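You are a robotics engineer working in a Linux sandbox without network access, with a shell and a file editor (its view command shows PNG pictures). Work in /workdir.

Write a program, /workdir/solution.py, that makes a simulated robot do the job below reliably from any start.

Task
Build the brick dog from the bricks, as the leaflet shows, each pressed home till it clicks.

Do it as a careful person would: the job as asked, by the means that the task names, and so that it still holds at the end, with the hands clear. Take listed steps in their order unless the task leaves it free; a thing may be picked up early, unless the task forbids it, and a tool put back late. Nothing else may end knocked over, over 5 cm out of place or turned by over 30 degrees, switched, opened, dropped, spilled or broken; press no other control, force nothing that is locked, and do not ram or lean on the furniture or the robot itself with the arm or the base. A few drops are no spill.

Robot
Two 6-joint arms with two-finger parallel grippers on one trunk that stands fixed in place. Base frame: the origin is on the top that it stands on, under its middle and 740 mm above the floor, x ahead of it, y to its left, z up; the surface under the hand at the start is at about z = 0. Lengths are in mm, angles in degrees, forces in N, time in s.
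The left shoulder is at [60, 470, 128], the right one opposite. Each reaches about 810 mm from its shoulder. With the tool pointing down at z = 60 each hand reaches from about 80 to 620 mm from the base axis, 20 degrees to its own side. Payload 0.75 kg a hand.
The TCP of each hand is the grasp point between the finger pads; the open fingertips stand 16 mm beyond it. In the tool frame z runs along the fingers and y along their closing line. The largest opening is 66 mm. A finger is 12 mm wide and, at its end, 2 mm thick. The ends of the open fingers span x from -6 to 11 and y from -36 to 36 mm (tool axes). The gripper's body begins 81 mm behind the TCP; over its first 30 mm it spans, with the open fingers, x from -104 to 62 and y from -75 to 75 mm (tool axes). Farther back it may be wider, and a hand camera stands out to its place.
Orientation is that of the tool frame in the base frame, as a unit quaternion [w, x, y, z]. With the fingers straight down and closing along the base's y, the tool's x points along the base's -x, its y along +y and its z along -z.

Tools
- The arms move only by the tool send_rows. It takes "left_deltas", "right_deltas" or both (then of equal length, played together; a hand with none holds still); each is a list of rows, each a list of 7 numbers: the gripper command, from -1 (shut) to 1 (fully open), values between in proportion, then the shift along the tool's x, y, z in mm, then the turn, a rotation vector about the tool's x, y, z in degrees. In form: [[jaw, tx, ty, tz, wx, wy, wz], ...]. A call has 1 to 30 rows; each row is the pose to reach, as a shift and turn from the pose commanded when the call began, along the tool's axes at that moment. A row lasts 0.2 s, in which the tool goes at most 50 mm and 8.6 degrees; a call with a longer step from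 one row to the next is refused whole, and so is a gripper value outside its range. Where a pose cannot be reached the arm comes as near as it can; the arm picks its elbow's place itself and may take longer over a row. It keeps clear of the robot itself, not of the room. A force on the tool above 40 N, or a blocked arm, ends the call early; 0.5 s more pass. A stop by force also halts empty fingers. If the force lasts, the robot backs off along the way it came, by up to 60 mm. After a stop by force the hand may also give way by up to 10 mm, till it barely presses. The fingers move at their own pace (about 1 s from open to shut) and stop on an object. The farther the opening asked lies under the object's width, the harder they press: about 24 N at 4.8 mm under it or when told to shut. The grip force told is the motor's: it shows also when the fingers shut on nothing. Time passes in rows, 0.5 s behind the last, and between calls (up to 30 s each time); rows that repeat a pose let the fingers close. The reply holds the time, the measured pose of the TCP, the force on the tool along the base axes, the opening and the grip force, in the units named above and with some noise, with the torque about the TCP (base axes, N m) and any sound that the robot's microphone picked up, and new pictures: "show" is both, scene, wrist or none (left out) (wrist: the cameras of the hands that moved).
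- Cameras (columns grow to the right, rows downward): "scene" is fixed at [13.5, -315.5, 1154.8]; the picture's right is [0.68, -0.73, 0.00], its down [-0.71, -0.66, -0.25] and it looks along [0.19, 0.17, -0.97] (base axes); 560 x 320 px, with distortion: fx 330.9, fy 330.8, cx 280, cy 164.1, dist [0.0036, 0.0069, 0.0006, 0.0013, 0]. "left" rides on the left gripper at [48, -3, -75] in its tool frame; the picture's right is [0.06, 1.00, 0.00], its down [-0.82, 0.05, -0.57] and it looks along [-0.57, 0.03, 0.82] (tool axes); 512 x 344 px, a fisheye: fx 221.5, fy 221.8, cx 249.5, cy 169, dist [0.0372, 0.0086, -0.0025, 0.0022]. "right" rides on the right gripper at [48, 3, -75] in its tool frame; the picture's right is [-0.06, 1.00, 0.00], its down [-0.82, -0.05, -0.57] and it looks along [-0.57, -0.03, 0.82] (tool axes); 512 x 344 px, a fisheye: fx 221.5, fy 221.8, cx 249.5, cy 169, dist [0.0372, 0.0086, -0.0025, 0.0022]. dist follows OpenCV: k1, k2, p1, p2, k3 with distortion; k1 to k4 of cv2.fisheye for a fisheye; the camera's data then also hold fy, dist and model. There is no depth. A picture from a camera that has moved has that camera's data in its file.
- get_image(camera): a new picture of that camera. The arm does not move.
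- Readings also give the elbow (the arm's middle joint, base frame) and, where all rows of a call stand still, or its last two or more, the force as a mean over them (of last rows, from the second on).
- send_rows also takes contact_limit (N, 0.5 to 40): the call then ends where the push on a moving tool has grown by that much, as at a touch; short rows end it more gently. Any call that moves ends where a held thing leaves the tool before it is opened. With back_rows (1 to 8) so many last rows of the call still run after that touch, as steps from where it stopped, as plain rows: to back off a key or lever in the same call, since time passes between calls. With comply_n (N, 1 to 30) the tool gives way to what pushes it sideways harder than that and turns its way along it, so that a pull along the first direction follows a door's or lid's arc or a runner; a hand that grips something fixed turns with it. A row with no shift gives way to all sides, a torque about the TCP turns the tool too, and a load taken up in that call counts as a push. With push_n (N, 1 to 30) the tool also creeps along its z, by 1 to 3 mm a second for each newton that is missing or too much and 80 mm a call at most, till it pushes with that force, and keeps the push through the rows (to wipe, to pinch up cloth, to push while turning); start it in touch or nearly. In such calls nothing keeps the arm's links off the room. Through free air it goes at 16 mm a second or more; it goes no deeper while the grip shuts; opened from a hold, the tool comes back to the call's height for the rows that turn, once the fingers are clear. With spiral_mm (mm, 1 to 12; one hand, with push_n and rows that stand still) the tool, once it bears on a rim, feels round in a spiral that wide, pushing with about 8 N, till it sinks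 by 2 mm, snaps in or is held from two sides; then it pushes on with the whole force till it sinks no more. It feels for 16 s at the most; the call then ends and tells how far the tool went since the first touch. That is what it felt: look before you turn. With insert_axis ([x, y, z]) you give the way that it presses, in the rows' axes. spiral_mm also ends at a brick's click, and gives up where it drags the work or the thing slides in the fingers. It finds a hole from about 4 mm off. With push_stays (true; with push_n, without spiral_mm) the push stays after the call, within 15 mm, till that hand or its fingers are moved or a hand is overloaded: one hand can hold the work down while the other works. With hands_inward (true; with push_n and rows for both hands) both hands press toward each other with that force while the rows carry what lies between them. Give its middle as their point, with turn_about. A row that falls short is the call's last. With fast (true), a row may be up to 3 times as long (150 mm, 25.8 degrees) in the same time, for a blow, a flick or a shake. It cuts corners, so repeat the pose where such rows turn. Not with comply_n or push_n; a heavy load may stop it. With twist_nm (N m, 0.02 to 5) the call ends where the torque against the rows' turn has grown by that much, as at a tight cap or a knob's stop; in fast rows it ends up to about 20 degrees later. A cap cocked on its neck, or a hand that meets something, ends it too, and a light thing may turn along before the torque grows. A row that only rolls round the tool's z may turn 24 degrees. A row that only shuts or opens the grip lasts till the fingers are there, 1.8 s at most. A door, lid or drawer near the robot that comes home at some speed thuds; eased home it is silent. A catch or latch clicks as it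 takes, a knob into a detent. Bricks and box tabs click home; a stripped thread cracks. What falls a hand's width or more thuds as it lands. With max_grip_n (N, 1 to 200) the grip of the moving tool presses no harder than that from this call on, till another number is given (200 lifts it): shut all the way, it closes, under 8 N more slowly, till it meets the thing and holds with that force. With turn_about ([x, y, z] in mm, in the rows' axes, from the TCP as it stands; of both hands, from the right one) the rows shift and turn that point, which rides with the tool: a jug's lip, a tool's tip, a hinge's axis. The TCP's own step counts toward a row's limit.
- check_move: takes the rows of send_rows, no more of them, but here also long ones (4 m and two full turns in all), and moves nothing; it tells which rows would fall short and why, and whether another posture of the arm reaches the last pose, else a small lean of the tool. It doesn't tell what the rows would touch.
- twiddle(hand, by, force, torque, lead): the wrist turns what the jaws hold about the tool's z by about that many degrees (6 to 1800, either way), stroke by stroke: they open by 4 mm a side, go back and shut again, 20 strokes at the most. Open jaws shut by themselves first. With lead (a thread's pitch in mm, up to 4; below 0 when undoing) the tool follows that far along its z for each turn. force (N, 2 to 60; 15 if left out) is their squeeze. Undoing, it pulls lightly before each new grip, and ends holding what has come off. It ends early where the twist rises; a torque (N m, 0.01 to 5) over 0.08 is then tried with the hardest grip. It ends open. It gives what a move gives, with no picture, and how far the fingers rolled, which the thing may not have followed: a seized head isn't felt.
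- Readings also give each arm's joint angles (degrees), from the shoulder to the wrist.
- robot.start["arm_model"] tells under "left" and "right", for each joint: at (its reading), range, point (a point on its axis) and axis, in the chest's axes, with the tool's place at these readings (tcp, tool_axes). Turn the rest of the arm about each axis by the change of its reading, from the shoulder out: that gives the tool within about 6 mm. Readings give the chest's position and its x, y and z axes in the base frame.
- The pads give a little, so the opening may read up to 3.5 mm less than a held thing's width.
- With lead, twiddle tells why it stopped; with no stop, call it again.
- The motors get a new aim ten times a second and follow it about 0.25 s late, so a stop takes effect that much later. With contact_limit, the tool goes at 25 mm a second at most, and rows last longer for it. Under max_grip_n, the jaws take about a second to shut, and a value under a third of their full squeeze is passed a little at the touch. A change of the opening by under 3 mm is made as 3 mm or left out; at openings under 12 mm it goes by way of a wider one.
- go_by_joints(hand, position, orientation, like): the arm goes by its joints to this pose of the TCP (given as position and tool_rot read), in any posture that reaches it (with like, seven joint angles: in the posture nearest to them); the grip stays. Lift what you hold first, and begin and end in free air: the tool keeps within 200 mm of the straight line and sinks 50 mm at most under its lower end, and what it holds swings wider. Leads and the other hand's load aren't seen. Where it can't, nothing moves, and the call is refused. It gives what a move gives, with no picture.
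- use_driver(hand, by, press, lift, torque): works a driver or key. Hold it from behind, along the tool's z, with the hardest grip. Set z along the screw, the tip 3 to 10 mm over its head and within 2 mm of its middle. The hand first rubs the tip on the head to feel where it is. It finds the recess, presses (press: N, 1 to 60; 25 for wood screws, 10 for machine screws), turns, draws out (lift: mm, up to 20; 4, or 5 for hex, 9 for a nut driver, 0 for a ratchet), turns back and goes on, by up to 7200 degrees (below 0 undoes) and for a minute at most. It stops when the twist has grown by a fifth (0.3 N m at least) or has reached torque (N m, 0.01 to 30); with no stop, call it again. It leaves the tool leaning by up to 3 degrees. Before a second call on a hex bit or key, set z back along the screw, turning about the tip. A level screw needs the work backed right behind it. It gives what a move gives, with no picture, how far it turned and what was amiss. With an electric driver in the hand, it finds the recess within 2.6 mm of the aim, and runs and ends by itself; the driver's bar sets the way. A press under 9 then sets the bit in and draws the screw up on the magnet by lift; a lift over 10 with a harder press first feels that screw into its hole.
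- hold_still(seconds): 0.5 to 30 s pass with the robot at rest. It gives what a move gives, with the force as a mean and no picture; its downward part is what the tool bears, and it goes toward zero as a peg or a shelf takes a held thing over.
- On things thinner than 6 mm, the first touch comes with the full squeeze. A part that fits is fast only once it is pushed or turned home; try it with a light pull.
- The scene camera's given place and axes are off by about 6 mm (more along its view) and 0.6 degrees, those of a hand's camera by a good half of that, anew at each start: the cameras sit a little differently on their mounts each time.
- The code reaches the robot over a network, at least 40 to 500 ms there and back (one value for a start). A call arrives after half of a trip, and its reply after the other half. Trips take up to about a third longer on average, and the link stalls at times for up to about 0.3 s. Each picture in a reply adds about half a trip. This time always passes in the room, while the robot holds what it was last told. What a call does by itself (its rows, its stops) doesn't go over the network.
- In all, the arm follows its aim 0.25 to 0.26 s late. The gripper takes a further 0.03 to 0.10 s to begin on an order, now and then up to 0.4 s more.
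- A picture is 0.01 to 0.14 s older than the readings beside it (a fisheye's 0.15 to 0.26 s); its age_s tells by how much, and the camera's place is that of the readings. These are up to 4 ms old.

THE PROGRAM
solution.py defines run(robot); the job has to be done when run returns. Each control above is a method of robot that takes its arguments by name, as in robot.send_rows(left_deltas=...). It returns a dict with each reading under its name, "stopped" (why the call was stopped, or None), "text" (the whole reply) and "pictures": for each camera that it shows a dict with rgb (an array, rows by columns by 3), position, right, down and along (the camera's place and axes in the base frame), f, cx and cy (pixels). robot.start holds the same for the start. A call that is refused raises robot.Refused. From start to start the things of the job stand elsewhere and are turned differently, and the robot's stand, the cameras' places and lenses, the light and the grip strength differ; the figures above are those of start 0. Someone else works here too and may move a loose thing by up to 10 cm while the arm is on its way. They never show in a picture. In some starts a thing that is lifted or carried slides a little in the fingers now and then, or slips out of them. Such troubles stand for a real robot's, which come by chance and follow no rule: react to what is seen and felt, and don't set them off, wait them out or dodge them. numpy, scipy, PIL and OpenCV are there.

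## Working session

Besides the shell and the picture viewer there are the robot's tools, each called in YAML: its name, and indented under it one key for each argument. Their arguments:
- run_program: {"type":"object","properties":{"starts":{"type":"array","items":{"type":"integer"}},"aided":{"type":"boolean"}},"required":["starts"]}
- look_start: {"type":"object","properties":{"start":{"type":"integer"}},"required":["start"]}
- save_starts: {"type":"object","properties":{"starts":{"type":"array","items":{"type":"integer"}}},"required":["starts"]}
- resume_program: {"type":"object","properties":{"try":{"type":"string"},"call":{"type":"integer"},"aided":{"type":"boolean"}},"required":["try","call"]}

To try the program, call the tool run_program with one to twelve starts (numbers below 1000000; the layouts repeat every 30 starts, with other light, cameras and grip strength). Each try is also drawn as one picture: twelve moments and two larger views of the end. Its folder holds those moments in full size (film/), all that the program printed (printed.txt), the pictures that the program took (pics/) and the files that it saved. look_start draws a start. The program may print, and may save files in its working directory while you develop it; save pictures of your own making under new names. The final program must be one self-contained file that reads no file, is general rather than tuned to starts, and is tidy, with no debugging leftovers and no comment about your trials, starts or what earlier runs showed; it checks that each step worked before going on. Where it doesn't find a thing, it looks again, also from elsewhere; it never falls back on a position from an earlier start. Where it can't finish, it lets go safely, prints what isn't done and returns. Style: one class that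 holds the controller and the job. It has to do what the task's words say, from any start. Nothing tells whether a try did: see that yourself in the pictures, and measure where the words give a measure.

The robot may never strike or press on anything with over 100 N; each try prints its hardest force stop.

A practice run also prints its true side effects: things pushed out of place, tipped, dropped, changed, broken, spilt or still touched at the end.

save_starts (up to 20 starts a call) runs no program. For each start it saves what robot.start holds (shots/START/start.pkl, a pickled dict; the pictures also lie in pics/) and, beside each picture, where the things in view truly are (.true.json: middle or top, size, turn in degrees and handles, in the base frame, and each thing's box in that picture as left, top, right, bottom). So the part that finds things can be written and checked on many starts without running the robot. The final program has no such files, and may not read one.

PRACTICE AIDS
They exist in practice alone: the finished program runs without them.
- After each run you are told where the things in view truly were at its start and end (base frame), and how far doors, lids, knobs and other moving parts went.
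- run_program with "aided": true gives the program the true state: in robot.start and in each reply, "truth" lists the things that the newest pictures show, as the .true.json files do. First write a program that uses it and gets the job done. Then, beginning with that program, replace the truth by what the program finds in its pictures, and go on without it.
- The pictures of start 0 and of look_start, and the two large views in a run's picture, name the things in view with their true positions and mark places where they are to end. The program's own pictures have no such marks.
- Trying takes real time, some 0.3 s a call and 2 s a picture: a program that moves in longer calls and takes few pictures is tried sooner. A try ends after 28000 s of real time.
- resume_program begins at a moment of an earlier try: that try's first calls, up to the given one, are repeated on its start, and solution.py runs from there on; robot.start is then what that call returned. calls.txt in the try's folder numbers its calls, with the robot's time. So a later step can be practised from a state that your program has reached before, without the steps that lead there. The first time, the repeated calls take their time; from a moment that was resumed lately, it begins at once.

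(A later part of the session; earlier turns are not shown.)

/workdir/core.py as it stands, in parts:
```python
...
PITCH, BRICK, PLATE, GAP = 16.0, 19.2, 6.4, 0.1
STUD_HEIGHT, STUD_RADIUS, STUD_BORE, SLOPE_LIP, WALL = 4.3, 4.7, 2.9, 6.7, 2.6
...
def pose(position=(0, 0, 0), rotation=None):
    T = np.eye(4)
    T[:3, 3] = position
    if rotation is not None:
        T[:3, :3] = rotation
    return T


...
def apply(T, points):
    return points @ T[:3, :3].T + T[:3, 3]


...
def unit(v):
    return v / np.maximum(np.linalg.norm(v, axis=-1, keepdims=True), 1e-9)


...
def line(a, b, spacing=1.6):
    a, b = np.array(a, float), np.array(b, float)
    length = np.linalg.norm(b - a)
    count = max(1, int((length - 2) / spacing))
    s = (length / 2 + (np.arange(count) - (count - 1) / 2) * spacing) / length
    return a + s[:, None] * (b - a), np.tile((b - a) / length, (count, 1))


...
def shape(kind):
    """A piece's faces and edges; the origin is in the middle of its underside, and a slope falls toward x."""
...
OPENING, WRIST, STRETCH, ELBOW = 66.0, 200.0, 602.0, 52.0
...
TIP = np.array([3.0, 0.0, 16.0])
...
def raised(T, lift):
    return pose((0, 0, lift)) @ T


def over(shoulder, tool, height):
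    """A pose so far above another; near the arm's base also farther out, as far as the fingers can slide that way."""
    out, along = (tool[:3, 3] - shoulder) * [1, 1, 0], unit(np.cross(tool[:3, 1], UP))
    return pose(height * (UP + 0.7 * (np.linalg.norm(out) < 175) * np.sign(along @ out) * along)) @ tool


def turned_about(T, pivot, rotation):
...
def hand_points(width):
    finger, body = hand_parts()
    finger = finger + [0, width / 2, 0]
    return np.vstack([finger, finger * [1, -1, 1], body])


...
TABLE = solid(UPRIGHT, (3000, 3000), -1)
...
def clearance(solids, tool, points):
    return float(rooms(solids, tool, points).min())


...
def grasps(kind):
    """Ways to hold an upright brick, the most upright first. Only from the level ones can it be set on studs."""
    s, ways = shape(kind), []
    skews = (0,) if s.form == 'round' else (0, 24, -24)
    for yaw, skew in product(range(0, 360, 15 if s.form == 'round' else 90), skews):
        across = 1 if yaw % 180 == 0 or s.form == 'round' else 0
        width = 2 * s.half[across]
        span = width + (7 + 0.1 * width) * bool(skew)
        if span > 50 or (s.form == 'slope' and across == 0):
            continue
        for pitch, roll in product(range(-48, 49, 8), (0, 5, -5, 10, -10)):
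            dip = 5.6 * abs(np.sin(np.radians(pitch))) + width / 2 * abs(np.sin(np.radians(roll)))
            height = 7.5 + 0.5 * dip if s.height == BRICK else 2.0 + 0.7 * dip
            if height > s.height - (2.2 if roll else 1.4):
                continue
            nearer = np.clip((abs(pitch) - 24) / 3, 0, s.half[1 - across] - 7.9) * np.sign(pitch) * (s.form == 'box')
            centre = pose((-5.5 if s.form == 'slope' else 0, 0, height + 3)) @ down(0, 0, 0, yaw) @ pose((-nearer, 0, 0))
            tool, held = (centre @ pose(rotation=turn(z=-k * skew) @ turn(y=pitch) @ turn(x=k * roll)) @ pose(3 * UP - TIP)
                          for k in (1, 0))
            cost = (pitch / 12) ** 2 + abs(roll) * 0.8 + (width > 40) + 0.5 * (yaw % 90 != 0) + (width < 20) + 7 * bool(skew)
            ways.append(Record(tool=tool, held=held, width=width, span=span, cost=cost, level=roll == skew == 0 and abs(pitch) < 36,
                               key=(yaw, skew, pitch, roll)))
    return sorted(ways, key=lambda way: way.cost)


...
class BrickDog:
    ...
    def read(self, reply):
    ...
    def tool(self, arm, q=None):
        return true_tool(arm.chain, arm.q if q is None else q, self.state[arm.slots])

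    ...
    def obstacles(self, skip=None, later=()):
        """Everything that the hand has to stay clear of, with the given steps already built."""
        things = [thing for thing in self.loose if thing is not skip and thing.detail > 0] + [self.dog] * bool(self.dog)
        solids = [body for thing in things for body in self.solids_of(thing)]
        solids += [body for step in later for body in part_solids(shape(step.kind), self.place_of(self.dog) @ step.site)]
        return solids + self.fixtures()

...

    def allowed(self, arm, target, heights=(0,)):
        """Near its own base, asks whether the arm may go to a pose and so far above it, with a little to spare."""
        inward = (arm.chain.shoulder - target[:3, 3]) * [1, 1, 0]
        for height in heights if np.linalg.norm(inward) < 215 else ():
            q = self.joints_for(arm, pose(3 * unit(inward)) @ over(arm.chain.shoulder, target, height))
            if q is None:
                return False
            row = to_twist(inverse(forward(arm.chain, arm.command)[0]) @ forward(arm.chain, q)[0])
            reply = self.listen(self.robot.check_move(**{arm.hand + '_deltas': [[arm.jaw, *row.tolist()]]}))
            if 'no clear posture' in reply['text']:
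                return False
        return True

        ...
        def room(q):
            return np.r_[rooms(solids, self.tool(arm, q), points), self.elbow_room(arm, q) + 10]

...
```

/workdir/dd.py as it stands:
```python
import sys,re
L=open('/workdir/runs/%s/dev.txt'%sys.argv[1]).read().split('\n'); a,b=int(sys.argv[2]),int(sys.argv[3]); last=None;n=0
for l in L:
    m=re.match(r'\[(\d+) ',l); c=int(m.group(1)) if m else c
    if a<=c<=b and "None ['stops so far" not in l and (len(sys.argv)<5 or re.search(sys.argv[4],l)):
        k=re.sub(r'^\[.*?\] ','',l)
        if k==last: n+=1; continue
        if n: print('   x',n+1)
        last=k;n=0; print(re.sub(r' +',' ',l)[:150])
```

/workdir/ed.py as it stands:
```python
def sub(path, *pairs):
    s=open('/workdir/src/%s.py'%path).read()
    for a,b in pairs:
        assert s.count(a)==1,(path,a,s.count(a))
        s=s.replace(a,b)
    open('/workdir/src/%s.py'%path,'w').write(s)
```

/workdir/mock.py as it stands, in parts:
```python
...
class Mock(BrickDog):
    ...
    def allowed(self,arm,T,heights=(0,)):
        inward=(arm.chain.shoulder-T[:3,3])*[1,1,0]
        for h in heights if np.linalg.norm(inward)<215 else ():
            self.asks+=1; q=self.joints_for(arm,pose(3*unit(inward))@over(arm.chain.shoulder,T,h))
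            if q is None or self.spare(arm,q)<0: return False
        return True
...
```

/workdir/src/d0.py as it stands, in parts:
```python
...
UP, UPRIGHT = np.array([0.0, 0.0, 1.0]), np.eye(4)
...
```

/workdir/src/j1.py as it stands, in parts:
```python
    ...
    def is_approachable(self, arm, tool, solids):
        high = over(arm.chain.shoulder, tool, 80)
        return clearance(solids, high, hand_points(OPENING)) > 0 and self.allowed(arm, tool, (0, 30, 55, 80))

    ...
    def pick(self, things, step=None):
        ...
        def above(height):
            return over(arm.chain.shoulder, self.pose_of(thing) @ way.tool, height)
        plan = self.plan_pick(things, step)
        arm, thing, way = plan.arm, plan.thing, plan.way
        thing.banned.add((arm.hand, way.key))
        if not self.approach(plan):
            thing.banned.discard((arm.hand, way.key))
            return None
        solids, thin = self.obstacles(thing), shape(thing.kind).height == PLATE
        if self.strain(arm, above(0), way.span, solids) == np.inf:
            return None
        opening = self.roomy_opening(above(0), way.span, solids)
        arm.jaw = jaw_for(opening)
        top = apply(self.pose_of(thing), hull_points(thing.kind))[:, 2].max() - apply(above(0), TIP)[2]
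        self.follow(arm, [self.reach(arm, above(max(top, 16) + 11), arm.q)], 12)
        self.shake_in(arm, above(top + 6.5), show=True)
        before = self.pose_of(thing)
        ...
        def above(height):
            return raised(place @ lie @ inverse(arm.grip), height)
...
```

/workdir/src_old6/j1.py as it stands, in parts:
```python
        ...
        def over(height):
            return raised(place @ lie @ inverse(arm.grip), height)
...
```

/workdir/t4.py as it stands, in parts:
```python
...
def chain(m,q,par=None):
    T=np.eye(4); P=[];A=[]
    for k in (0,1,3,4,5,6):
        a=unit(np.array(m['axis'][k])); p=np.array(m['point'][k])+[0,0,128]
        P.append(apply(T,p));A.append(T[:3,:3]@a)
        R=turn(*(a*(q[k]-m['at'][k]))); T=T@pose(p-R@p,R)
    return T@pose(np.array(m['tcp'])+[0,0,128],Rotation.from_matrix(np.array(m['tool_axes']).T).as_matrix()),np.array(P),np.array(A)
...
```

```bash
cd /workdir && export OMP_NUM_THREADS=1 OPENBLAS_NUM_THREADS=1 && grep -n "over(" src/*.py mock.py | grep -v "_over\|cover\|def over_site" | cut -c1-200; python - <<'E'
from ed import sub
sub('g0',('''def over(shoulder, tool, height):
    """A pose so far above another; near the arm's base also farther out, as far as the fingers can slide that way."""
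    out, along = (tool[:3, 3] - shoulder) * [1, 1, 0], unit(np.cross(tool[:3, 1], UP))
    return pose(height * (UP + 0.7 * (np.linalg.norm(out) < 175) * np.sign(along @ out) * along)) @ tool

''',''),
('''    """Ways to hold an upright brick, the most upright first. Only from the level ones can it be set on studs."""
    s, ways = shape(kind), []
    skews = (0,) if s.form == 'round' else (0, 24, -24)
''','''    """Ways to hold an upright brick, the most upright first. Only from the level ones can it be set on studs.
    Fingers that close askew turn the brick into line."""
    s, ways = shape(kind), []
    skews = (0,) if s.form == 'round' else (0, 24, -24, 40, -40)
'''),
('''        width = 2 * s.half[across]
        span = width + (7 + 0.1 * width) * bool(skew)
        if span > 50 or (s.form == 'slope' and across == 0):
            continue
''','''        width, by_lip = 2 * s.half[across], s.form == 'slope' and across == 0
        side = SLOPE_LIP if by_lip else s.height
        span = (width + 14 * abs(np.sin(np.radians(skew)))) / np.cos(np.radians(skew))
        if span > 55 or (abs(skew) > 30 and s.half[1 - across] < 1.4 * s.half[across]):
            continue
'''),
('''            height = 7.5 + 0.5 * dip if s.height == BRICK else 2.0 + 0.7 * dip
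            if height > s.height - (2.2 if roll else 1.4):
''','''            height = 7.5 + 0.5 * dip if side == BRICK else 2.0 + 0.7 * dip
            if height > side - (2.2 if roll else 1.4):
'''),
('''pose((-5.5 if s.form == 'slope' else 0, 0, height + 3))''','''pose((-5.5 * across * (s.form == 'slope'), 0, height + 3))'''),
('''            cost = (pitch / 12) ** 2 + abs(roll) * 0.8 + (width > 40) + 0.5 * (yaw % 90 != 0) + (width < 20) + 7 * bool(skew)
            ways.append(Record(tool=tool, held=held, width=width, span=span, cost=cost, level=roll == skew == 0 and abs(pitch) < 36,
                               key=(yaw, skew, pitch, roll)))
''','''            cost = (pitch / 12) ** 2 + abs(roll) * 0.8 + (skew / 9) ** 2 + 8 * by_lip + (not 20 < width < 40) + 0.5 * (yaw % 90 != 0)
            ways.append(Record(tool=tool, held=held, width=width, span=span, cost=cost, key=(yaw, skew, pitch, roll),
                               level=roll == skew == 0 and abs(pitch) < 36 and not by_lip))
'''))
sub('j0',('''    def allowed(self, arm, target, heights=(0,)):''','''    def over(self, arm, tool, height):
        """A pose so far above another. Near the arm's base it also lies farther out along the fingers' pads,
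        as far as the walls leave room."""
        out, along = (tool[:3, 3] - arm.chain.shoulder) * [1, 1, 0], unit(np.cross(tool[:3, 1], UP))
        for slant in (0.7, 0.35, 0, -0.35) if np.linalg.norm(out) < 175 else ():
            rise = UP + slant * np.sign(along @ out) * along
            if clearance([TABLE] + self.walls, pose(80 * rise) @ tool, hand_points(OPENING)) > 0:
                return pose(height * rise) @ tool
        return raised(tool, height)

    def allowed(self, arm, target, heights=(0,)):'''),
('over(arm.chain.shoulder, target, height)','self.over(arm, target, height)'))
import re
s=open('src/j1.py').read(); s=s.replace('over(arm.chain.shoulder, ','self.over(arm, '); open('src/j1.py','w').write(s)
s=open('mock.py').read(); s=s.replace('@over(arm.chain.shoulder,T,h)','@self.over(arm,T,h)'); open('mock.py','w').write(s)
sub('j1',("solids, thin = self.obstacles(thing), shape(thing.kind).height == PLATE","solids, thin = self.obstacles(thing), apply(above(0), TIP)[2] < PLATE"))
E
sh mk.sh; time python mc.py 300 | head -70
```

```text
src/g0.py:18:def over(shoulder, tool, height):
src/j0.py:348:            q = self.joints_for(arm, pose(3 * unit(inward)) @ over(arm.chain.shoulder, target, height))
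src/j1.py:175:        high = over(arm.chain.shoulder, tool, 80)
src/j1.py:283:        poses = pose(first) @ self.tool(arm), over(arm.chain.shoulder, pose(first * [1, 1, 0]) @ self.tool(arm), height)
src/j1.py:342:            self.travel(arm, self.reach(arm, over(arm.chain.shoulder, before @ plan.way.tool, height), pivot=before[:3, 3]))
src/j1.py:362:            return over(arm.chain.shoulder, self.pose_of(thing) @ way.tool, height)
src/r1.py:8:        def over(z): return J.place_of(P)@spot@pose((0,0,z))@inverse(arm.grip)
src/r1.py:9:        J.move(arm,over(90),show='wrist'); 
src/r1.py:12:        J.move(arm,over(45),pace=15,show='wrist'); see(J,arm,P); print(near_truth(J,'base',(302,-206)))
src/r1.py:13:        print(' settle',J.settle(arm,over(20))); see(J,arm,P); inhand(J,arm)
src/r1.py:14:        print(' settle',J.settle(arm,over(8))); see(J,arm,P)
src/r3.py:14:        def over(z,x=0,y=0): return J.place_of(P)@spot@pose((x,y,z))@inverse(arm.grip)
src/r3.py:15:        J.move(arm,over(90),show='wrist'); see(J,arm,P)
src/r3.py:16:        J.move(arm,over(45),pace=15,show='wrist'); see(J,arm,P)
src/r3.py:17:        J.move(arm,over(14),pace=8,show='wrist'); see(J,arm,P)
src/r3.py:18:        J.shake_in(arm,over(13),show='wrist'); rel(J,arm,P,spot)
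src/r3.py:29:            path=[J.joints_for(arm,over(z,x,y),arm.q)+lead+(-1)**k*(1-k/15)*DITHER for k,z in enumerate(np.r_[np.linspace(13,3,12),3,3,3,3])]
src/r3.py:31:            goal=J.joints_for(arm,over(to_twist(inverse(J.place_of(P)@spot)@J.tool(arm)@arm.grip)[2],x,y),arm.q); err=goal-arm.q; err[1]=0
src/r6.py:5:        def over(height, shift): return self.dog.seen @ pose((*shift, height)) @ site @ inverse(arm.grip)
src/r6.py:14:            self.travel(arm, self.reach(arm, over(height, (0,0)))); self.take_stock(arm, site, 0.1)
src/r6.py:17:            self.follow(arm,[self.joints_for(arm,over(14,aim),arm.q)],6,True); st()
src/r6.py:18:            goal=self.joints_for(arm, over(4.2, aim), arm.q); J=forward(arm.chain,goal)[1]
mock.py:67:            self.asks+=1; q=self.joints_for(arm,pose(3*unit(inward))@over(arm.chain.shoulder,T,h))
layout kind x y yaw shoulder wall foot end
2 of 9000
(17, 'orange 2x4', 152, -568, -135, 134, 222, -374, 185)
(23, 'orange 2x4', 161, -574, 53, 145, 161, -368, 259)
real	1m21.555s
user	2m38.362s
sys	0m0.609s
```

```bash
cd /workdir && python dd.py 041_start67 0 3000 "" | awk '/DONE 15/{f=1} f' | head -50 | cut -c1-220; cat t34.py | head -40; cat t35.py | head -30
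```

```text
[612 1546] DONE 15 orange 2x2 pushes 0 pops 0 asks 28
[612 1546] plan black slope [ 120.64 -49.32 -168.12] right cost 0.5/0.0 (0, 0, 0, 0) 
[631 1607] grip 0.45 158 [-0.12 -0.04 0.18 0.08 -0.78 -0.02]
[631 1607] lying aside 1.25 above 3.12 [ 1.1 0.09 3.21 0.14 -0.65 -0.93] F 1.6 n 4 m 0.45 0.40
[640 1617] reply ['heard: click, pop']
[640 1617] press 3/0.6 5/0.6 10/0.6 12/0.6 19/1.0 20/1.1 24/1.4 9/4.3 -1/6.7 click, pop
[643 1625] TOP PRESS 15 standing [ 0. -0.45 1.55 -0.54 -1.38 -0.14]
[649 1637] press 9/0.2 10/0.5 click -2/0.3
[650 1639] DONE 16 black slope pushes 1 pops 1 asks 28
[650 1639] plan black slope [ 242.19 -237.83 -82.58] right cost 0.4/0.0 (0, 0, 0, 0) 
[667 1693] lying aside 1.58 above 2.73 [ 0.73 -1.26 2.71 -0.01 0.15 0.64] F -0.6 n 3 m 0.54 0.44
[679 1705] reply ['heard: pop']
[680 1707] press -1/-0.1 -2/0.1 7/0.1 9/0.1 12/0.3 15/0.3 15/0.3 17/0.4 20/0.4 19/0.4 20/0.4 23/0.4 pop -1/0.6
[681 1707] lying aside 1.96 above 2.06 [ 0.93 -1.63 2.03 -0.01 0.21 0.42] F -1.3 n 3 m 0.58 0.40
[697 1724] press -0/-0.2 7/-0.0 7/-0.1 5/-0.1 8/-0.1 15/-0.1 14/-0.1 14/0.0 16/0.0 23/0.0 21/0.1 21/0.1 25/0.8 26/1.2 2/33.4 -1/35.1
[698 1724] grip 0.09 29 [-4.37 0.11 -3.66 0.01 0.6 0.02]
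[698 1724] UNSEEN dog [('held', 0.09, 29), ('base', 0.11, 1346)]
[698 1724] lying aside 5.84 above -29.22 [ -0.08 5.89 -29.73 4.11 3.73 0.38] F -1.1 n 3 m 0.09 0.11
[699 1728] grip 0.45 159 [ 6.31 -0.02 -0.38 -0.4 18.28 0.55]
[699 1728] UNSEEN dog [('held', 0.45, 159), ('base', 0.12, 1928)]
[700 1734] grip 0.18 20 [-3.46 -0.32 2.93 -0.05 12.1 -0.04]
[700 1734] UNSEEN dog [('held', 0.18, 20), ('base', 0.12, 1356)]
[700 1734] lying aside 4.13 above -25.52 [ -2.83 4.12 -29.94 4. 33.58 1.05] F 3.9 n 3 m 0.18 0.12
[701 1737] press -1/0.5
[702 1737] grip 0.16 32 [ 1.28 0.02 2.56 -0.01 11.99 -0. ]
[702 1737] UNSEEN dog [('held', 0.16, 32), ('base', 0.13, 1305)]
[702 1737] lying aside 4.43 above -27.23 [ -4.32 4.36 -32.93 3.8 45.56 1.53] F -1.0 n 3 m 0.16 0.13
[703 1744] grip 0.62 140 [ 2.19 0.17 -6.9 -0.04 -25.35 0.19]
[703 1744] UNSEEN dog [('held', 0.62, 140), ('base', 0.07, 599)]
[705 1754] grip 0.14 34 [ -5.7 0.32 -3.31 -0.07 -11.74 0.02]
[705 1754] UNSEEN dog [('held', 0.14, 34), ('base', 0.13, 1456)]
[705 1754] lying aside 5.11 above -23.10 [ -1.89 4.73 -24.29 4.54 8.51 -0.28] F -2.3 n 3 m 0.14 0.13
[706 1756] press 0/-0.8
[707 1756] grip 0.18 32 [ 4.46 0.41 -3.78 0.01 -2.04 -0.03]
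[707 1756] UNSEEN dog [('held', 0.18, 32), ('base', 0.11, 1276)]
[707 1756] lying aside 8.05 above -18.59 [ -6.4 4.82 -19.49 4.55 6.47 -0.32] F 0.4 n 3 m 0.18 0.11
[708 1759] reply ['heard: thud']
[709 1761] look at [267.16 -86.55] 230
   x 3
[713 1781] dog moved [267.16 -86.55 26.15] [ 280.38 -130.23 23.45]
[714 1786] SETBACK the plate is not where it was
[714 1786] look at [ 280.38 -130.23] 230
   x 3
[719 1810] SETBACK the plate is not where it was
[719 1810] look at [ 279.68 -131.55] 230
[721 1816] SETBACK the plate is not where it was
[721 1816] look at [ 281.14 -132.09] 230
   x 3
[726 1840] SETBACK the plate is not where it was
[726 1840] look at [ 280.52 -132.03] 230
import glob,re,numpy as np
R=[]
for f in sorted(glob.glob('runs/03[0-9]*/dev.txt')):
    L=open(f).read().split('\n'); step=0
    for i,l in enumerate(L):
        m=re.search(r'DONE (\d+)',l)
        if m: step=int(m[1])+1
        m=re.search(r'lying aside ([\d.]+) above ([-\d.]+)',l)
        if m:
            nxt=[x for x in L[i+1:i+4] if ' reply' not in x]+['']; nxt=nxt[0]
            pressed='press' in nxt and 'TOP' not in nxt
            d=[float(x) for x in re.findall(r'/(-?[\d.]+)',nxt)] if pressed else [0]
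            F=[float(x) for x in re.findall(r'(-?\d+)/',nxt)] if pressed else [0]
            R.append((f.split('/')[1],l.split()[0][1:],step,float(m[1]),float(m[2]),pressed,'click' in nxt,'pop' in nxt,max(d),max(F)))
print(len(R))
A=[0,.4,.6,.8,1,1.3,1.6,2,9]; B=[-9,1,2.3,3,3.4,3.8,4.2,4.6,5.2,9]
for name,sel in (('body',lambda r:r[2]<16),('ears',lambda r:r[2]>=16)):
  print(name,'rows above, cols aside: click/pressed/all',A)
  for b0,b1 in zip(B,B[1:]):
    print('%4.1f'%b0,*['%10s'%('%d/%d/%d'%(sum(r[6] for r in S),sum(r[5] for r in S),len(S)) if S else '') for a0,a1 in zip(A,A[1:]) for S in [[r for r in R if sel(r) and a0<=r[3]<a1 and b0<=r[4]<b1]]])
for r in R:
    if r[5] and not r[6] and (r[9]>24 or r[7]): print(r)
import glob,re,numpy as np,collections
C=collections.defaultdict(list); N=[]
for f in sorted(glob.glob('runs/03[0-9]*/dev.txt'))+sorted(glob.glob('runs/04[0-9]*/dev.txt')):
    L=open(f).read().split('\n'); step=0
    for i,l in enumerate(L):
        m=re.search(r'DONE (\d+)',l)
        if m: step=int(m[1])+1
        if '  press' in l:
            F=[float(x) for x in re.findall(r'(-?\d+)/',l)]; d=[float(x) for x in re.findall(r'/(-?[\d.]+)',l)]
            if 'click' in l:
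                C[step].append(max(F))
            elif max(F)>25: N.append((f.split('/')[1],step,max(F),max(d),[x[x.find(']')+1:][:75].strip() for x in L[i+1:i+5] if 'grip' not in x][:3]))
for s in sorted(C): print(s,len(C[s]),np.percentile(C[s],[10,50,90,100]))
for n in N: print(*n[:4],' | '.join(n[4]))
```

```bash
cd /workdir && for r in runs/039_* runs/041_*; do echo "== $r"; awk '/DONE 15/{f=1} f' $r/dev.txt | grep -E "lying|press|TOP|DONE 1[67]|pop|SETB|UNSEEN" | sed -E 's/ F .* m / m /; s/\[[0-9]+ [0-9]+\] +//' | cut -c1-130 | head -24; done 2>/dev/null | head -330
```

```text
== runs/039_start31
DONE 15 orange 2x2 pushes 0 pops 0 asks 36
lying aside 0.57 above 5.11 [-0.56  0.06  5.17 -0.03 -0.45 -0.01] m 0.44 0.53
press -1/3.1 9/4.2 8/5.8 click -2/5.8
DONE 16 black slope pushes 0 pops 0 asks 44
reply ['heard: pop, click, pop']
reply ['heard: click, pop']
reply ['heard: pop']
lying aside 0.65 above -0.70 [ 0.64  0.01 -0.72  0.51  0.09  0.08] m 0.49 0.50
TOP PRESS 15 standing [-0.62  0.03 -1.05 -0.27  0.73 -0.3 ]
press 16/0.1 18/0.1 19/0.2 18/0.3 29/0.3 31/0.4 3/0.0 -1/-1.5
TOP PRESS 17 standing [-0.15 -0.02  0.05  0.5   0.75 -0.1 ]
DONE 17 black slope pushes 1 pops 4 asks 48
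DONE 17 black slope pushes 2 pops 4 asks 48
== runs/039_start42
DONE 15 orange 2x2 pushes 0 pops 0 asks 331
lying aside 0.24 above 2.85 [ 0.16 -0.18  2.85 -0.05  0.03 -0.21] m 0.60 0.55
press 4/0.0 3/1.8 6/1.8 8/2.4 13/2.8 click -2/2.9
DONE 16 black slope pushes 0 pops 0 asks 331
lying aside 0.81 above 3.66 [ 0.36  0.76  3.66 -0.05 -0.01  0.41] m 0.65 0.51
press 7/0.8 5/3.5 9/4.0 click 1/3.8
DONE 17 black slope pushes 0 pops 0 asks 331
== runs/039_start46
DONE 15 orange 2x2 pushes 1 pops 0 asks 29
lying aside 2.22 above 5.47 [ 2.12  0.55  5.51  0.06 -0.25 -0.18] m 0.58 0.49
lying aside 2.82 above 3.58 [ 2.72  0.17  3.55  0.03  0.19 -0.59] m 0.60 0.50
lying aside 1.84 above 3.41 [ 1.78 -0.37  3.39 -0.1   0.18 -0.19] m 0.59 0.50
lying aside 0.91 above 2.32 [ 0.89 -0.03  2.29  0.09  0.24 -0.12] m 0.59 0.52
press 1/0.0 6/0.6 4/1.0 4/1.0 4/0.9 7/3.4 click -2/3.4
DONE 16 black slope pushes 0 pops 0 asks 29
lying aside 0.74 above 4.43 [ 0.32  0.7   4.45 -0.16 -0.14  0.68] m 0.52 0.51
press 1/1.9 6/1.9 6/2.1 7/4.5 14/5.1 click -1/5.1
DONE 17 black slope pushes 0 pops 0 asks 29
== runs/039_start49
DONE 15 orange 2x2 pushes 0 pops 0 asks 57
lying aside 2.05 above 2.95 [ 1.29 -1.55  2.93 -0.03  0.18  0.17] m 0.73 0.57
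reply ['heard: pop']
press 5/-0.0 6/0.0 6/0.0 13/0.1 13/0.1 15/0.1 15/0.1 15/0.2 18/0.5 22/0.5 25/0.6 28/0.6 29/0.6 pop 3/0.6
TOP PRESS 15 standing [-0.14 -0.25 -0.15  1.03  0.32  0.09]
press 9/0.4 click 1/0.4
TOP PRESS 16 standing None
SETBACK the black slope has come off again
== runs/039_start52
DONE 15 orange 2x2 pushes 0 pops 0 asks 53
lying aside 0.84 above 4.30 [-0.34 -0.75  4.3  -0.05 -0.02  0.08] m 0.54 0.56
press 6/1.1 4/2.1 9/4.5 14/5.0 -2/4.9
lying aside 0.33 above -0.25 [ 0.05 -0.23 -0.21 -0.06 -0.32  0.51] m 0.51 0.57
TOP PRESS 16 standing [-0.09  0.02  0.33  1.07  1.49 -0.67]
DONE 16 black slope pushes 0 pops 0 asks 53
DONE 16 black slope pushes 1 pops 0 asks 53
reply ['heard: click, pop']
reply ['heard: click, pop']
lying aside 0.79 above 0.69 [-0.78  0.07  0.66  0.17  0.17  0.06] m 0.53 0.59
TOP PRESS 15 standing [ 0.18  0.08  0.34  0.18 -0.77  0.14]
press 7/-0.0 18/0.1 15/0.1 28/0.1 22/0.1 1/-0.1 -5/-3.4
TOP PRESS 17 standing [ 0.54  0.01 -0.92 -0.54 -2.17  0.1 ]
DONE 17 black slope pushes 1 pops 2 asks 53
DONE 17 black slope pushes 2 pops 2 asks 53
== runs/039_start53
== runs/039_start54
DONE 15 orange 2x2 pushes 0 pops 0 asks 4
lying aside 0.33 above 4.66 [-0.01 -0.34  4.62  0.19  0.31 -0.1 ] m 0.56 0.46
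press -1/1.2 4/1.7 5/2.7 10/5.2 click -6/4.2
DONE 16 black slope pushes 0 pops 0 asks 8
lying aside 0.73 above 3.60 [ 0.5   0.54  3.62 -0.01 -0.14  0.33] m 0.63 0.58
press 8/2.7 2/2.8 1/4.0 click 6/4.0
DONE 17 black slope pushes 0 pops 0 asks 12
== runs/039_start56
DONE 15 orange 2x2 pushes 0 pops 0 asks 88
lying aside 0.31 above 2.74 [0.28 0.02 2.71 0.16 0.21 0.16] m 0.53 0.49
press 3/0.1 -1/0.3 4/2.2 14/3.2 click -1/3.1
DONE 16 black slope pushes 0 pops 0 asks 88
lying aside 0.62 above 3.72 [ 0.58  0.19  3.78  0.09 -0.38  0.16] m 0.55 0.46
press -0/0.6 -0/0.6 8/0.9 9/2.4 17/4.0 17/4.0 19/4.2 19/4.3 15/5.0 click -0/4.9
DONE 17 black slope pushes 0 pops 0 asks 88
== runs/039_start57
DONE 15 orange 2x2 pushes 0 pops 0 asks 28
lying aside 0.68 above 2.10 [ 0.68  0.03  2.14  0.04 -0.34 -0.04] m 0.52 0.52
press 5/0.0 2/-0.1 8/-0.1 8/1.0 12/2.5 click 2/2.4
DONE 16 black slope pushes 0 pops 0 asks 28
lying aside 0.68 above 5.08 [-0.55 -0.39  4.44 -0.13  4.54  0.15] m 0.53 0.52
reply ['heard: click, pop']
press 6/-0.0 0/2.3 7/2.3 7/4.1 11/4.7 15/4.7 14/5.1 17/5.7 click, pop -2/5.6
TOP PRESS 15 standing [-0.2  -0.37  0.38 -1.65 -0.36 -0.41]
press 11/0.4 17/0.6 click 0/0.5
DONE 17 black slope pushes 1 pops 1 asks 28
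== runs/039_start59
DONE 15 orange 2x2 pushes 0 pops 0 asks 30
lying aside 0.34 above 2.98 [ 0.28 -0.18  2.93 -0.36  0.38 -0.18] m 0.59 0.50
press 4/0.4 4/0.9 5/1.4 7/2.2 9/3.3 click -5/3.2
reply ['heard: pop']
TOP PRESS 15 standing [-0.42 -0.14  0.79 -0.2   0.41 -0.24]
press 10/0.0 12/0.1 20/0.1 24/0.2 28/0.2 32/0.2 -1/-0.0 -2/-1.4
TOP PRESS 16 standing [ 0.21  0.21 -0.5  -0.28  0.13 -0.59]
DONE 16 black slope pushes 1 pops 1 asks 30
DONE 16 black slope pushes 2 pops 1 asks 30
lying aside 0.43 above 5.76 [ 0.33 -0.16  5.67 -0.04  0.63  0.3 ] m 0.49 0.47
reply ['heard: click, pop']
press 2/1.8 4/2.8 5/4.0 8/5.5 14/5.9 14/6.0 19/6.5 click, pop -4/6.4
TOP PRESS 15 standing [-0.12 -0.26  0.56 -1.68 -0.59 -0.44]
press 9/0.1 11/0.5 14/0.6 24/0.6 click 2/0.4
DONE 17 black slope pushes 1 pops 1 asks 30
== runs/039_start74
DONE 15 orange 2x2 pushes 0 pops 0 asks 119
lying aside 1.07 above 4.92 [ 0.98  0.25  4.95 -0.44 -0.26 -0.34] m 0.52 0.59
lying aside 1.79 above 5.23 [ 1.16 -1.37  5.24 -0.13 -0.02 -0.33] m 0.52 0.60
lying aside 1.20 above 5.18 [ 1.1  -0.31  5.17 -0.1   0.06 -0.53] m 0.49 0.59
lying aside 1.72 above 5.84 [ 1.51 -0.77  6.   -0.69 -1.16 -0.37] m 0.45 0.60
lying aside 1.15 above 4.95 [ 0.95  0.51  4.97 -0.14 -0.12 -0.37] m 0.50 0.60
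lying aside 1.21 above 5.35 [ 1.19 -0.12  5.4  -0.25 -0.33 -0.09] m 0.52 0.60
lying aside 1.45 above 5.96 [ 1.3   0.46  6.   -0.39 -0.26 -0.39] m 0.51 0.60
lying aside 1.31 above 5.13 [ 1.02  0.74  5.18  0.07 -0.34 -0.27] m 0.51 0.59
SETBACK the black slope does not find its studs
lying aside 0.82 above 4.83 [-0.04  0.84  4.95  0.32 -0.87  0.11] m 0.51 0.53
press 7/0.9 10/0.9 7/0.9 18/0.9 1/0.9
lying aside 0.68 above 3.96 [ 0.    0.71  4.06  0.02 -0.74  0.18] m 0.50 0.53
lying aside 0.91 above 4.94 [ 0.14 -0.92  4.96 -0.1  -0.13 -0.23] m 0.52 0.54
press 2/0.9 4/2.0 7/2.7 3/5.5 click 4/5.6
DONE 16 black slope pushes 0 pops 0 asks 119
lying aside 1.94 above 3.12 [ 1.54 -1.15  3.18 -0.18 -0.45  0.08] m 0.67 0.52
reply ['heard: pop']
press -2/0.0 1/0.0 8/0.0 10/0.1 11/0.1 19/0.3 15/1.0 21/1.0 22/1.5 18/2.5 pop -2/9.5 click
SETBACK the plate is not where it was
TOP PRESS 15 standing None
press 2/1.2 7/2.3 17/2.8 click 1/2.8
DONE 17 black slope pushes 1 pops 1 asks 119
== runs/039_start80
DONE 15 orange 2x2 pushes 0 pops 0 asks 0
lying aside 1.71 above 3.15 [ 1.67  0.18  3.16 -0.28 -0.06 -0.14] m 0.55 0.56
press 0/0.1 4/0.2 2/0.8 5/1.0 8/2.1 8/3.8 -4/4.0
lying aside 0.28 above -0.32 [ 0.23 -0.13 -0.26 -0.69 -0.41 -0.23] m 0.47 0.56
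TOP PRESS 16 standing [ 0.16  0.08 -0.62 -0.38  0.3  -0.61]
reply ['heard: pop']
press 7/0.1 13/0.2 22/0.2 30/0.2 36/0.2 2/0.0 -2/-0.4
TOP PRESS 16 standing [ 0.04 -0.07  0.02 -0.24 -0.04 -0.27]
press 11/0.0 15/0.1 21/0.1 27/0.2 30/0.2 40/0.2 2/0.0
TOP PRESS 15 standing [-0.08  0.08  0.11  0.39 -0.07 -0.04]
press 13/-0.0 14/0.1 22/0.1 24/0.1 28/0.2 36/0.2 1/-0.0 -1/-0.5
TOP PRESS 16 standing [ 0.11  0.02 -0.14 -0.18 -0.02 -0.34]
DONE 16 black slope pushes 3 pops 1 asks 0
DONE 16 black slope pushes 4 pops 1 asks 0
lying aside 0.31 above 4.73 [-0.07  0.33  4.67 -0.31  0.44  0.3 ] m 0.49 0.55
press 4/0.9 3/1.9 5/2.7 8/2.8 7/4.3 10/5.6 -1/5.5 click
DONE 17 black slope pushes 0 pops 0 asks 0
== runs/041_start60
DONE 15 orange 2x2 pushes 0 pops 0 asks 38
lying aside 0.66 above 3.90 [0.33 0.58 3.83 0.03 0.49 0.24] m 0.50 0.47
press 1/0.1 6/0.8 4/0.9 3/2.8 6/3.3 9/4.2 click -3/4.2
DONE 16 black slope pushes 0 pops 0 asks 38
lying aside 0.63 above 4.63 [ 0.52 -0.16  4.52 -0.2   0.76  0.47] m 0.48 0.46
press 2/0.6 4/0.7 5/2.1 7/3.7 11/5.2 9/5.4 0/5.4
lying aside 1.69 above 1.50 [-1.79  0.18 -0.1   0.27 11.54  0.42] m 0.46 0.46
reply ['heard: pop']
press 2/-0.0 3/-0.0 5/-0.0 12/0.1 12/0.1 10/0.6 pop -3/0.5
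lying aside 0.96 above 0.80 [-1.06  0.19 -0.78  0.52 11.36  0.37] m 0.43 0.44
TOP PRESS 15 standing [ 0.08 -0.26  0.13 -1.63 -0.48 -0.05]
press 7/0.3 15/0.4 20/0.5 click -0/0.2
TOP PRESS 17 standing [ 0.28 -0.2  -1.77 -0.13  2.71  0.35]
press 8/0.2 click -2/0.1
DONE 17 black slope pushes 2 pops 1 asks 38
== runs/041_start62
DONE 15 orange 2x2 pushes 0 pops 0 asks 20
lying aside 0.61 above 5.13 [-0.11 -0.68  5.11  0.15  0.14 -0.7 ] m 0.51 0.50
reply ['heard: click, pop']
press 4/1.1 5/2.6 8/2.9 8/5.5 13/5.6 16/6.0 click, pop -4/5.5
TOP PRESS 15 standing [ 0.1   0.19  0.17  1.31 -0.96 -0.49]
press 5/0.3 12/0.9 21/1.0 click -4/0.3
DONE 16 black slope pushes 1 pops 1 asks 20
lying aside 2.65 above 4.21 [ 1.93 -1.82  4.23 -0.18 -0.13 -0.38] m 0.54 0.51
lying aside 1.14 above 1.61 [ 1.09 -0.12  1.59  0.29  0.13  0.27] m 0.52 0.52
press -2/0.0 0/0.0 8/0.8 3/0.9 8/1.2 5/3.0 click -6/2.2
reply ['heard: pop']
TOP PRESS 15 standing [-0.14 -0.09  0.6  -0.41 -0.69 -0.26]
press 5/0.2 10/0.2 21/0.2 25/0.3 32/0.3 29/0.3 1/0.2 -5/0.1
TOP PRESS 17 standing [ 0.28 -0.35 -0.98  0.02  0.76  0.55]
press 11/0.0 13/0.0 16/0.1 21/0.1 25/0.1 click -2/0.0
DONE 17 black slope pushes 2 pops 1 asks 20
== runs/041_start64
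DONE 15 orange 2x2 pushes 0 pops 0 asks 407
lying aside 0.82 above 4.00 [ 0.66  0.38  3.96  0.14  0.26 -0.35] m 0.48 0.53
press 2/-0.0 1/0.4 6/0.4 10/0.4 11/0.5 12/0.5 15/0.5 18/0.6 -3/4.3
lying aside 0.58 above -0.26 [ 0.46 -0.32 -0.19 -0.89 -0.56 -0.32] m 0.50 0.51
TOP PRESS 16 standing [ 0.4   0.21 -0.94 -0.06 -0.56 -0.45]
DONE 16 black slope pushes 0 pops 0 asks 407
DONE 16 black slope pushes 1 pops 0 asks 407
lying aside 0.57 above 4.72 [ 0.49  0.01  4.73 -0.22 -0.1   0.55] m 0.57 0.52
press 1/0.4 1/1.2 5/2.3 5/3.8 7/4.1 7/5.5 click 0/5.6
DONE 17 black slope pushes 0 pops 0 asks 407
== runs/041_start66
DONE 15 orange 2x2 pushes 0 pops 0 asks 4
lying aside 0.96 above -0.07 [ 0.93 -0.25 -0.1  -0.17  0.22  0.02] m 0.45 0.54
press 7/0.8 1/0.8
lying aside 0.60 above -0.61 [ 0.57 -0.16 -0.45 -0.26 -1.16 -0.03] m 0.43 0.53
TOP PRESS 16 standing [ 0.13 -0.03  0.16 -0.31  0.08 -0.53]
DONE 16 black slope pushes 0 pops 0 asks 4
DONE 16 black slope pushes 1 pops 0 asks 4
lying aside 0.42 above 4.66 [ 0.14  0.42  4.69  0.02 -0.23  0.36] m 0.49 0.50
press 2/1.1 4/1.6 2/2.5 8/2.7 10/4.6 12/4.9 click -2/4.9
DONE 17 black slope pushes 0 pops 0 asks 4
== runs/041_start67
DONE 15 orange 2x2 pushes 0 pops 0 asks 28
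lying aside 1.25 above 3.12 [ 1.1   0.09  3.21  0.14 -0.65 -0.93] m 0.45 0.40
reply ['heard: click, pop']
press 3/0.6 5/0.6 10/0.6 12/0.6 19/1.0 20/1.1 24/1.4 9/4.3 -1/6.7 click, pop
TOP PRESS 15 standing [ 0.   -0.45  1.55 -0.54 -1.38 -0.14]
press 9/0.2 10/0.5 click -2/0.3
DONE 16 black slope pushes 1 pops 1 asks 28
lying aside 1.58 above 2.73 [ 0.73 -1.26  2.71 -0.01  0.15  0.64] m 0.54 0.44
reply ['heard: pop']
press -1/-0.1 -2/0.1 7/0.1 9/0.1 12/0.3 15/0.3 15/0.3 17/0.4 20/0.4 19/0.4 20/0.4 23/0.4 pop -1/0.6
lying aside 1.96 above 2.06 [ 0.93 -1.63  2.03 -0.01  0.21  0.42] m 0.58 0.40
press -0/-0.2 7/-0.0 7/-0.1 5/-0.1 8/-0.1 15/-0.1 14/-0.1 14/0.0 16/0.0 23/0.0 21/0.1 21/0.1 25/0.8 26/1.2 2/33.4 -1/35.1
UNSEEN dog [('held', 0.09, 29), ('base', 0.11, 1346)]
lying aside 5.84 above -29.22 [ -0.08   5.89 -29.73   4.11   3.73   0.38] m 0.09 0.11
UNSEEN dog [('held', 0.45, 159), ('base', 0.12, 1928)]
UNSEEN dog [('held', 0.18, 20), ('base', 0.12, 1356)]
lying aside 4.13 above -25.52 [ -2.83   4.12 -29.94   4.    33.58   1.05] m 0.18 0.12
press -1/0.5
UNSEEN dog [('held', 0.16, 32), ('base', 0.13, 1305)]
lying aside 4.43 above -27.23 [ -4.32   4.36 -32.93   3.8   45.56   1.53] m 0.16 0.13
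UNSEEN dog [('held', 0.62, 140), ('base', 0.07, 599)]
UNSEEN dog [('held', 0.14, 34), ('base', 0.13, 1456)]
lying aside 5.11 above -23.10 [ -1.89   4.73 -24.29   4.54   8.51  -0.28] m 0.14 0.13
press 0/-0.8
== runs/041_start68
DONE 15 orange 2x2 pushes 0 pops 0 asks 8
lying aside 1.44 above 3.57 [ 0.81  1.12  3.6  -0.06 -0.19 -0.3 ] m 0.57 0.52
press 6/-0.0 5/-0.0 5/-0.0 12/0.1 14/0.1 18/0.3 18/0.4 17/0.6 20/0.7 20/0.9 27/1.0 27/1.1 30/1.2 -5/2.9
lying aside 0.47 above 0.96 [ 0.39  0.09  0.82 -0.89  0.95 -0.39] m 0.63 0.52
TOP PRESS 16 standing [ 0.46  0.31 -0.05 -0.5   1.02 -0.85]
press 13/0.0 17/0.0 26/0.1 31/0.2 34/0.2 2/0.1 -6/-1.0
TOP PRESS 16 standing [ 0.35  0.63 -1.8   0.55  0.11 -0.22]
DONE 16 black slope pushes 1 pops 0 asks 8
DONE 16 black slope pushes 2 pops 0 asks 8
lying aside 0.49 above 4.24 [0.34 0.35 4.24 0.04 0.04 0.22] m 0.66 0.54
press 1/0.9 2/1.6 8/1.7 8/3.3 6/4.3 12/4.7 click 2/5.1
DONE 17 black slope pushes 0 pops 0 asks 8
== runs/041_start70
== runs/041_start71
== runs/041_start77
DONE 15 orange 2x2 pushes 0 pops 0 asks 124
lying aside 2.45 above 4.84 [ 2.34  0.42  4.83 -0.03  0.08 -0.45] m 0.53 0.44
lying aside 3.01 above 5.38 [ 2.87  0.79  5.41  0.15 -0.26 -0.18] m 0.52 0.44
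lying aside 3.73 above 6.65 [ 3.67 -0.02  6.68  0.39 -0.25 -0.45] m 0.53 0.45
lying aside 3.26 above 5.78 [ 3.21  0.31  5.78  0.25  0.04 -0.2 ] m 0.53 0.44
lying aside 2.97 above 5.38 [ 2.91  0.09  5.39  0.13 -0.06 -0.4 ] m 0.51 0.43
lying aside 3.54 above 6.38 [ 3.51 -0.29  6.4   0.52 -0.2  -0.18] m 0.53 0.43
lying aside 1.71 above 5.35 [ 1.64  0.31  5.33  0.26  0.19 -0.26] m 0.51 0.43
lying aside 2.65 above 6.69 [ 2.55  0.64  6.73  0.31 -0.27 -0.07] m 0.52 0.43
SETBACK the black slope does not find its studs
lying aside 3.02 above 5.67 [ 2.99 -0.25  5.7   0.39 -0.24 -0.19] m 0.57 0.46
lying aside 3.04 above 5.59 [ 2.99 -0.12  5.61  0.24 -0.14 -0.32] m 0.56 0.46
lying aside 2.81 above 5.15 [ 2.74  0.07  5.15  0.29  0.02 -0.44] m 0.55 0.47
lying aside 2.80 above 4.95 [ 2.78 -0.06  4.95  0.33  0.01 -0.18] m 0.56 0.44
lying aside 3.40 above 5.89 [ 3.28  0.5   5.94  0.3  -0.37 -0.51] m 0.57 0.45
lying aside 3.28 above 4.34 [ 3.13 -0.8   4.38  0.08 -0.28 -0.47] m 0.54 0.46
lying aside 3.58 above 6.64 [ 3.5  -0.23  6.66  0.24 -0.11 -0.54] m 0.56 0.48
lying aside 3.01 above 5.75 [ 2.81  0.63  5.74  0.4   0.04 -0.77] m 0.57 0.45
SETBACK the black slope does not find its studs
lying aside 1.45 above 4.27 [ 1.19 -0.82  4.26 -0.05  0.04 -0.26] m 0.55 0.43
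lying aside 3.71 above 5.85 [ 3.55  0.93  5.88  0.18 -0.21 -0.21] m 0.56 0.46
lying aside 3.14 above 6.20 [ 3.    0.64  6.22  0.24 -0.09 -0.42] m 0.55 0.45
lying aside 2.23 above 5.88 [ 2.18 -0.14  5.9   0.19 -0.15 -0.36] m 0.58 0.43
lying aside 2.87 above 4.97 [ 2.75  0.59  4.98 -0.09 -0.12 -0.34] m 0.58 0.43
== runs/041_start79
DONE 15 orange 2x2 pushes 0 pops 0 asks 53
lying aside 1.72 above 2.97 [ 1.27 -1.15  2.92  0.04  0.31 -0.44] m 0.56 0.47
reply ['heard: click, pop']
press 5/0.1 5/0.1 6/0.1 8/0.1 11/0.1 11/0.1 16/0.1 16/0.4 15/0.4 22/0.5 17/5.3 click, pop -3/5.3
TOP PRESS 15 standing [ 0.73 -0.48  2.26  0.22  0.25  0.74]
press 8/-0.0 12/0.2 19/0.5 click -1/0.5
DONE 16 black slope pushes 1 pops 1 asks 53
lying aside 0.51 above 4.64 [-0.46  0.12  4.38 -0.11  1.81  0.34] m 0.47 0.46
press 2/0.9 5/1.0 4/2.1 7/2.2 9/3.1 12/4.1 click -1/4.1
DONE 17 black slope pushes 0 pops 0 asks 53
== runs/041_start83
DONE 15 orange 2x2 pushes 0 pops 0 asks 12
UNSEEN dog [('held', 0.49, 153), ('base', 0.46, 2168)]
lying aside 0.35 above 3.78 [-0.27  0.23  3.77 -0.02  0.09  0.03] m 0.49 0.46
press 3/0.9 5/1.0 8/3.4 7/3.7 click 3/3.6
DONE 16 black slope pushes 0 pops 0 asks 12
lying aside 1.18 above 5.15 [ 0.66 -0.85  5.1  -0.42  0.33  0.5 ] m 0.46 0.48
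lying aside 0.93 above 5.57 [ 0.62  0.7   5.54 -0.24  0.2   0.46] m 0.49 0.47
lying aside 0.82 above 5.63 [ 0.59  0.56  5.6  -0.32  0.18  0.46] m 0.48 0.46
lying aside 0.85 above 5.10 [ 0.73  0.37  5.08 -0.27  0.14  0.48] m 0.46 0.45
press 4/0.3 3/2.7 8/4.4 8/4.8 16/5.7 -2/5.6
lying aside 1.00 above 0.02 [ 0.88  0.43 -0.04  0.11  0.43  0.24] m 0.47 0.47
TOP PRESS 17 standing [ 0.23 -0.07 -1.45 -0.6   3.41  0.65]
DONE 17 black slope pushes 0 pops 0 asks 12
DONE 17 black slope pushes 1 pops 0 asks 12
== runs/041_start88
DONE 15 orange 2x2 pushes 0 pops 0 asks 42
lying aside 1.35 above 3.59 [1.22 0.57 3.54 0.   0.34 0.02] m 0.51 0.54
press 6/0.0 2/0.5 6/1.0 8/2.0 11/4.2 click 3/4.3
DONE 16 black slope pushes 0 pops 0 asks 42
lying aside 0.38 above 3.26 [ 0.04  0.42  3.26  0.01 -0.06  0.38] m 0.48 0.54
press 2/0.0 4/1.0 9/2.6 8/3.2 15/3.4 13/3.5 click 5/3.5
DONE 17 black slope pushes 0 pops 0 asks 42
```

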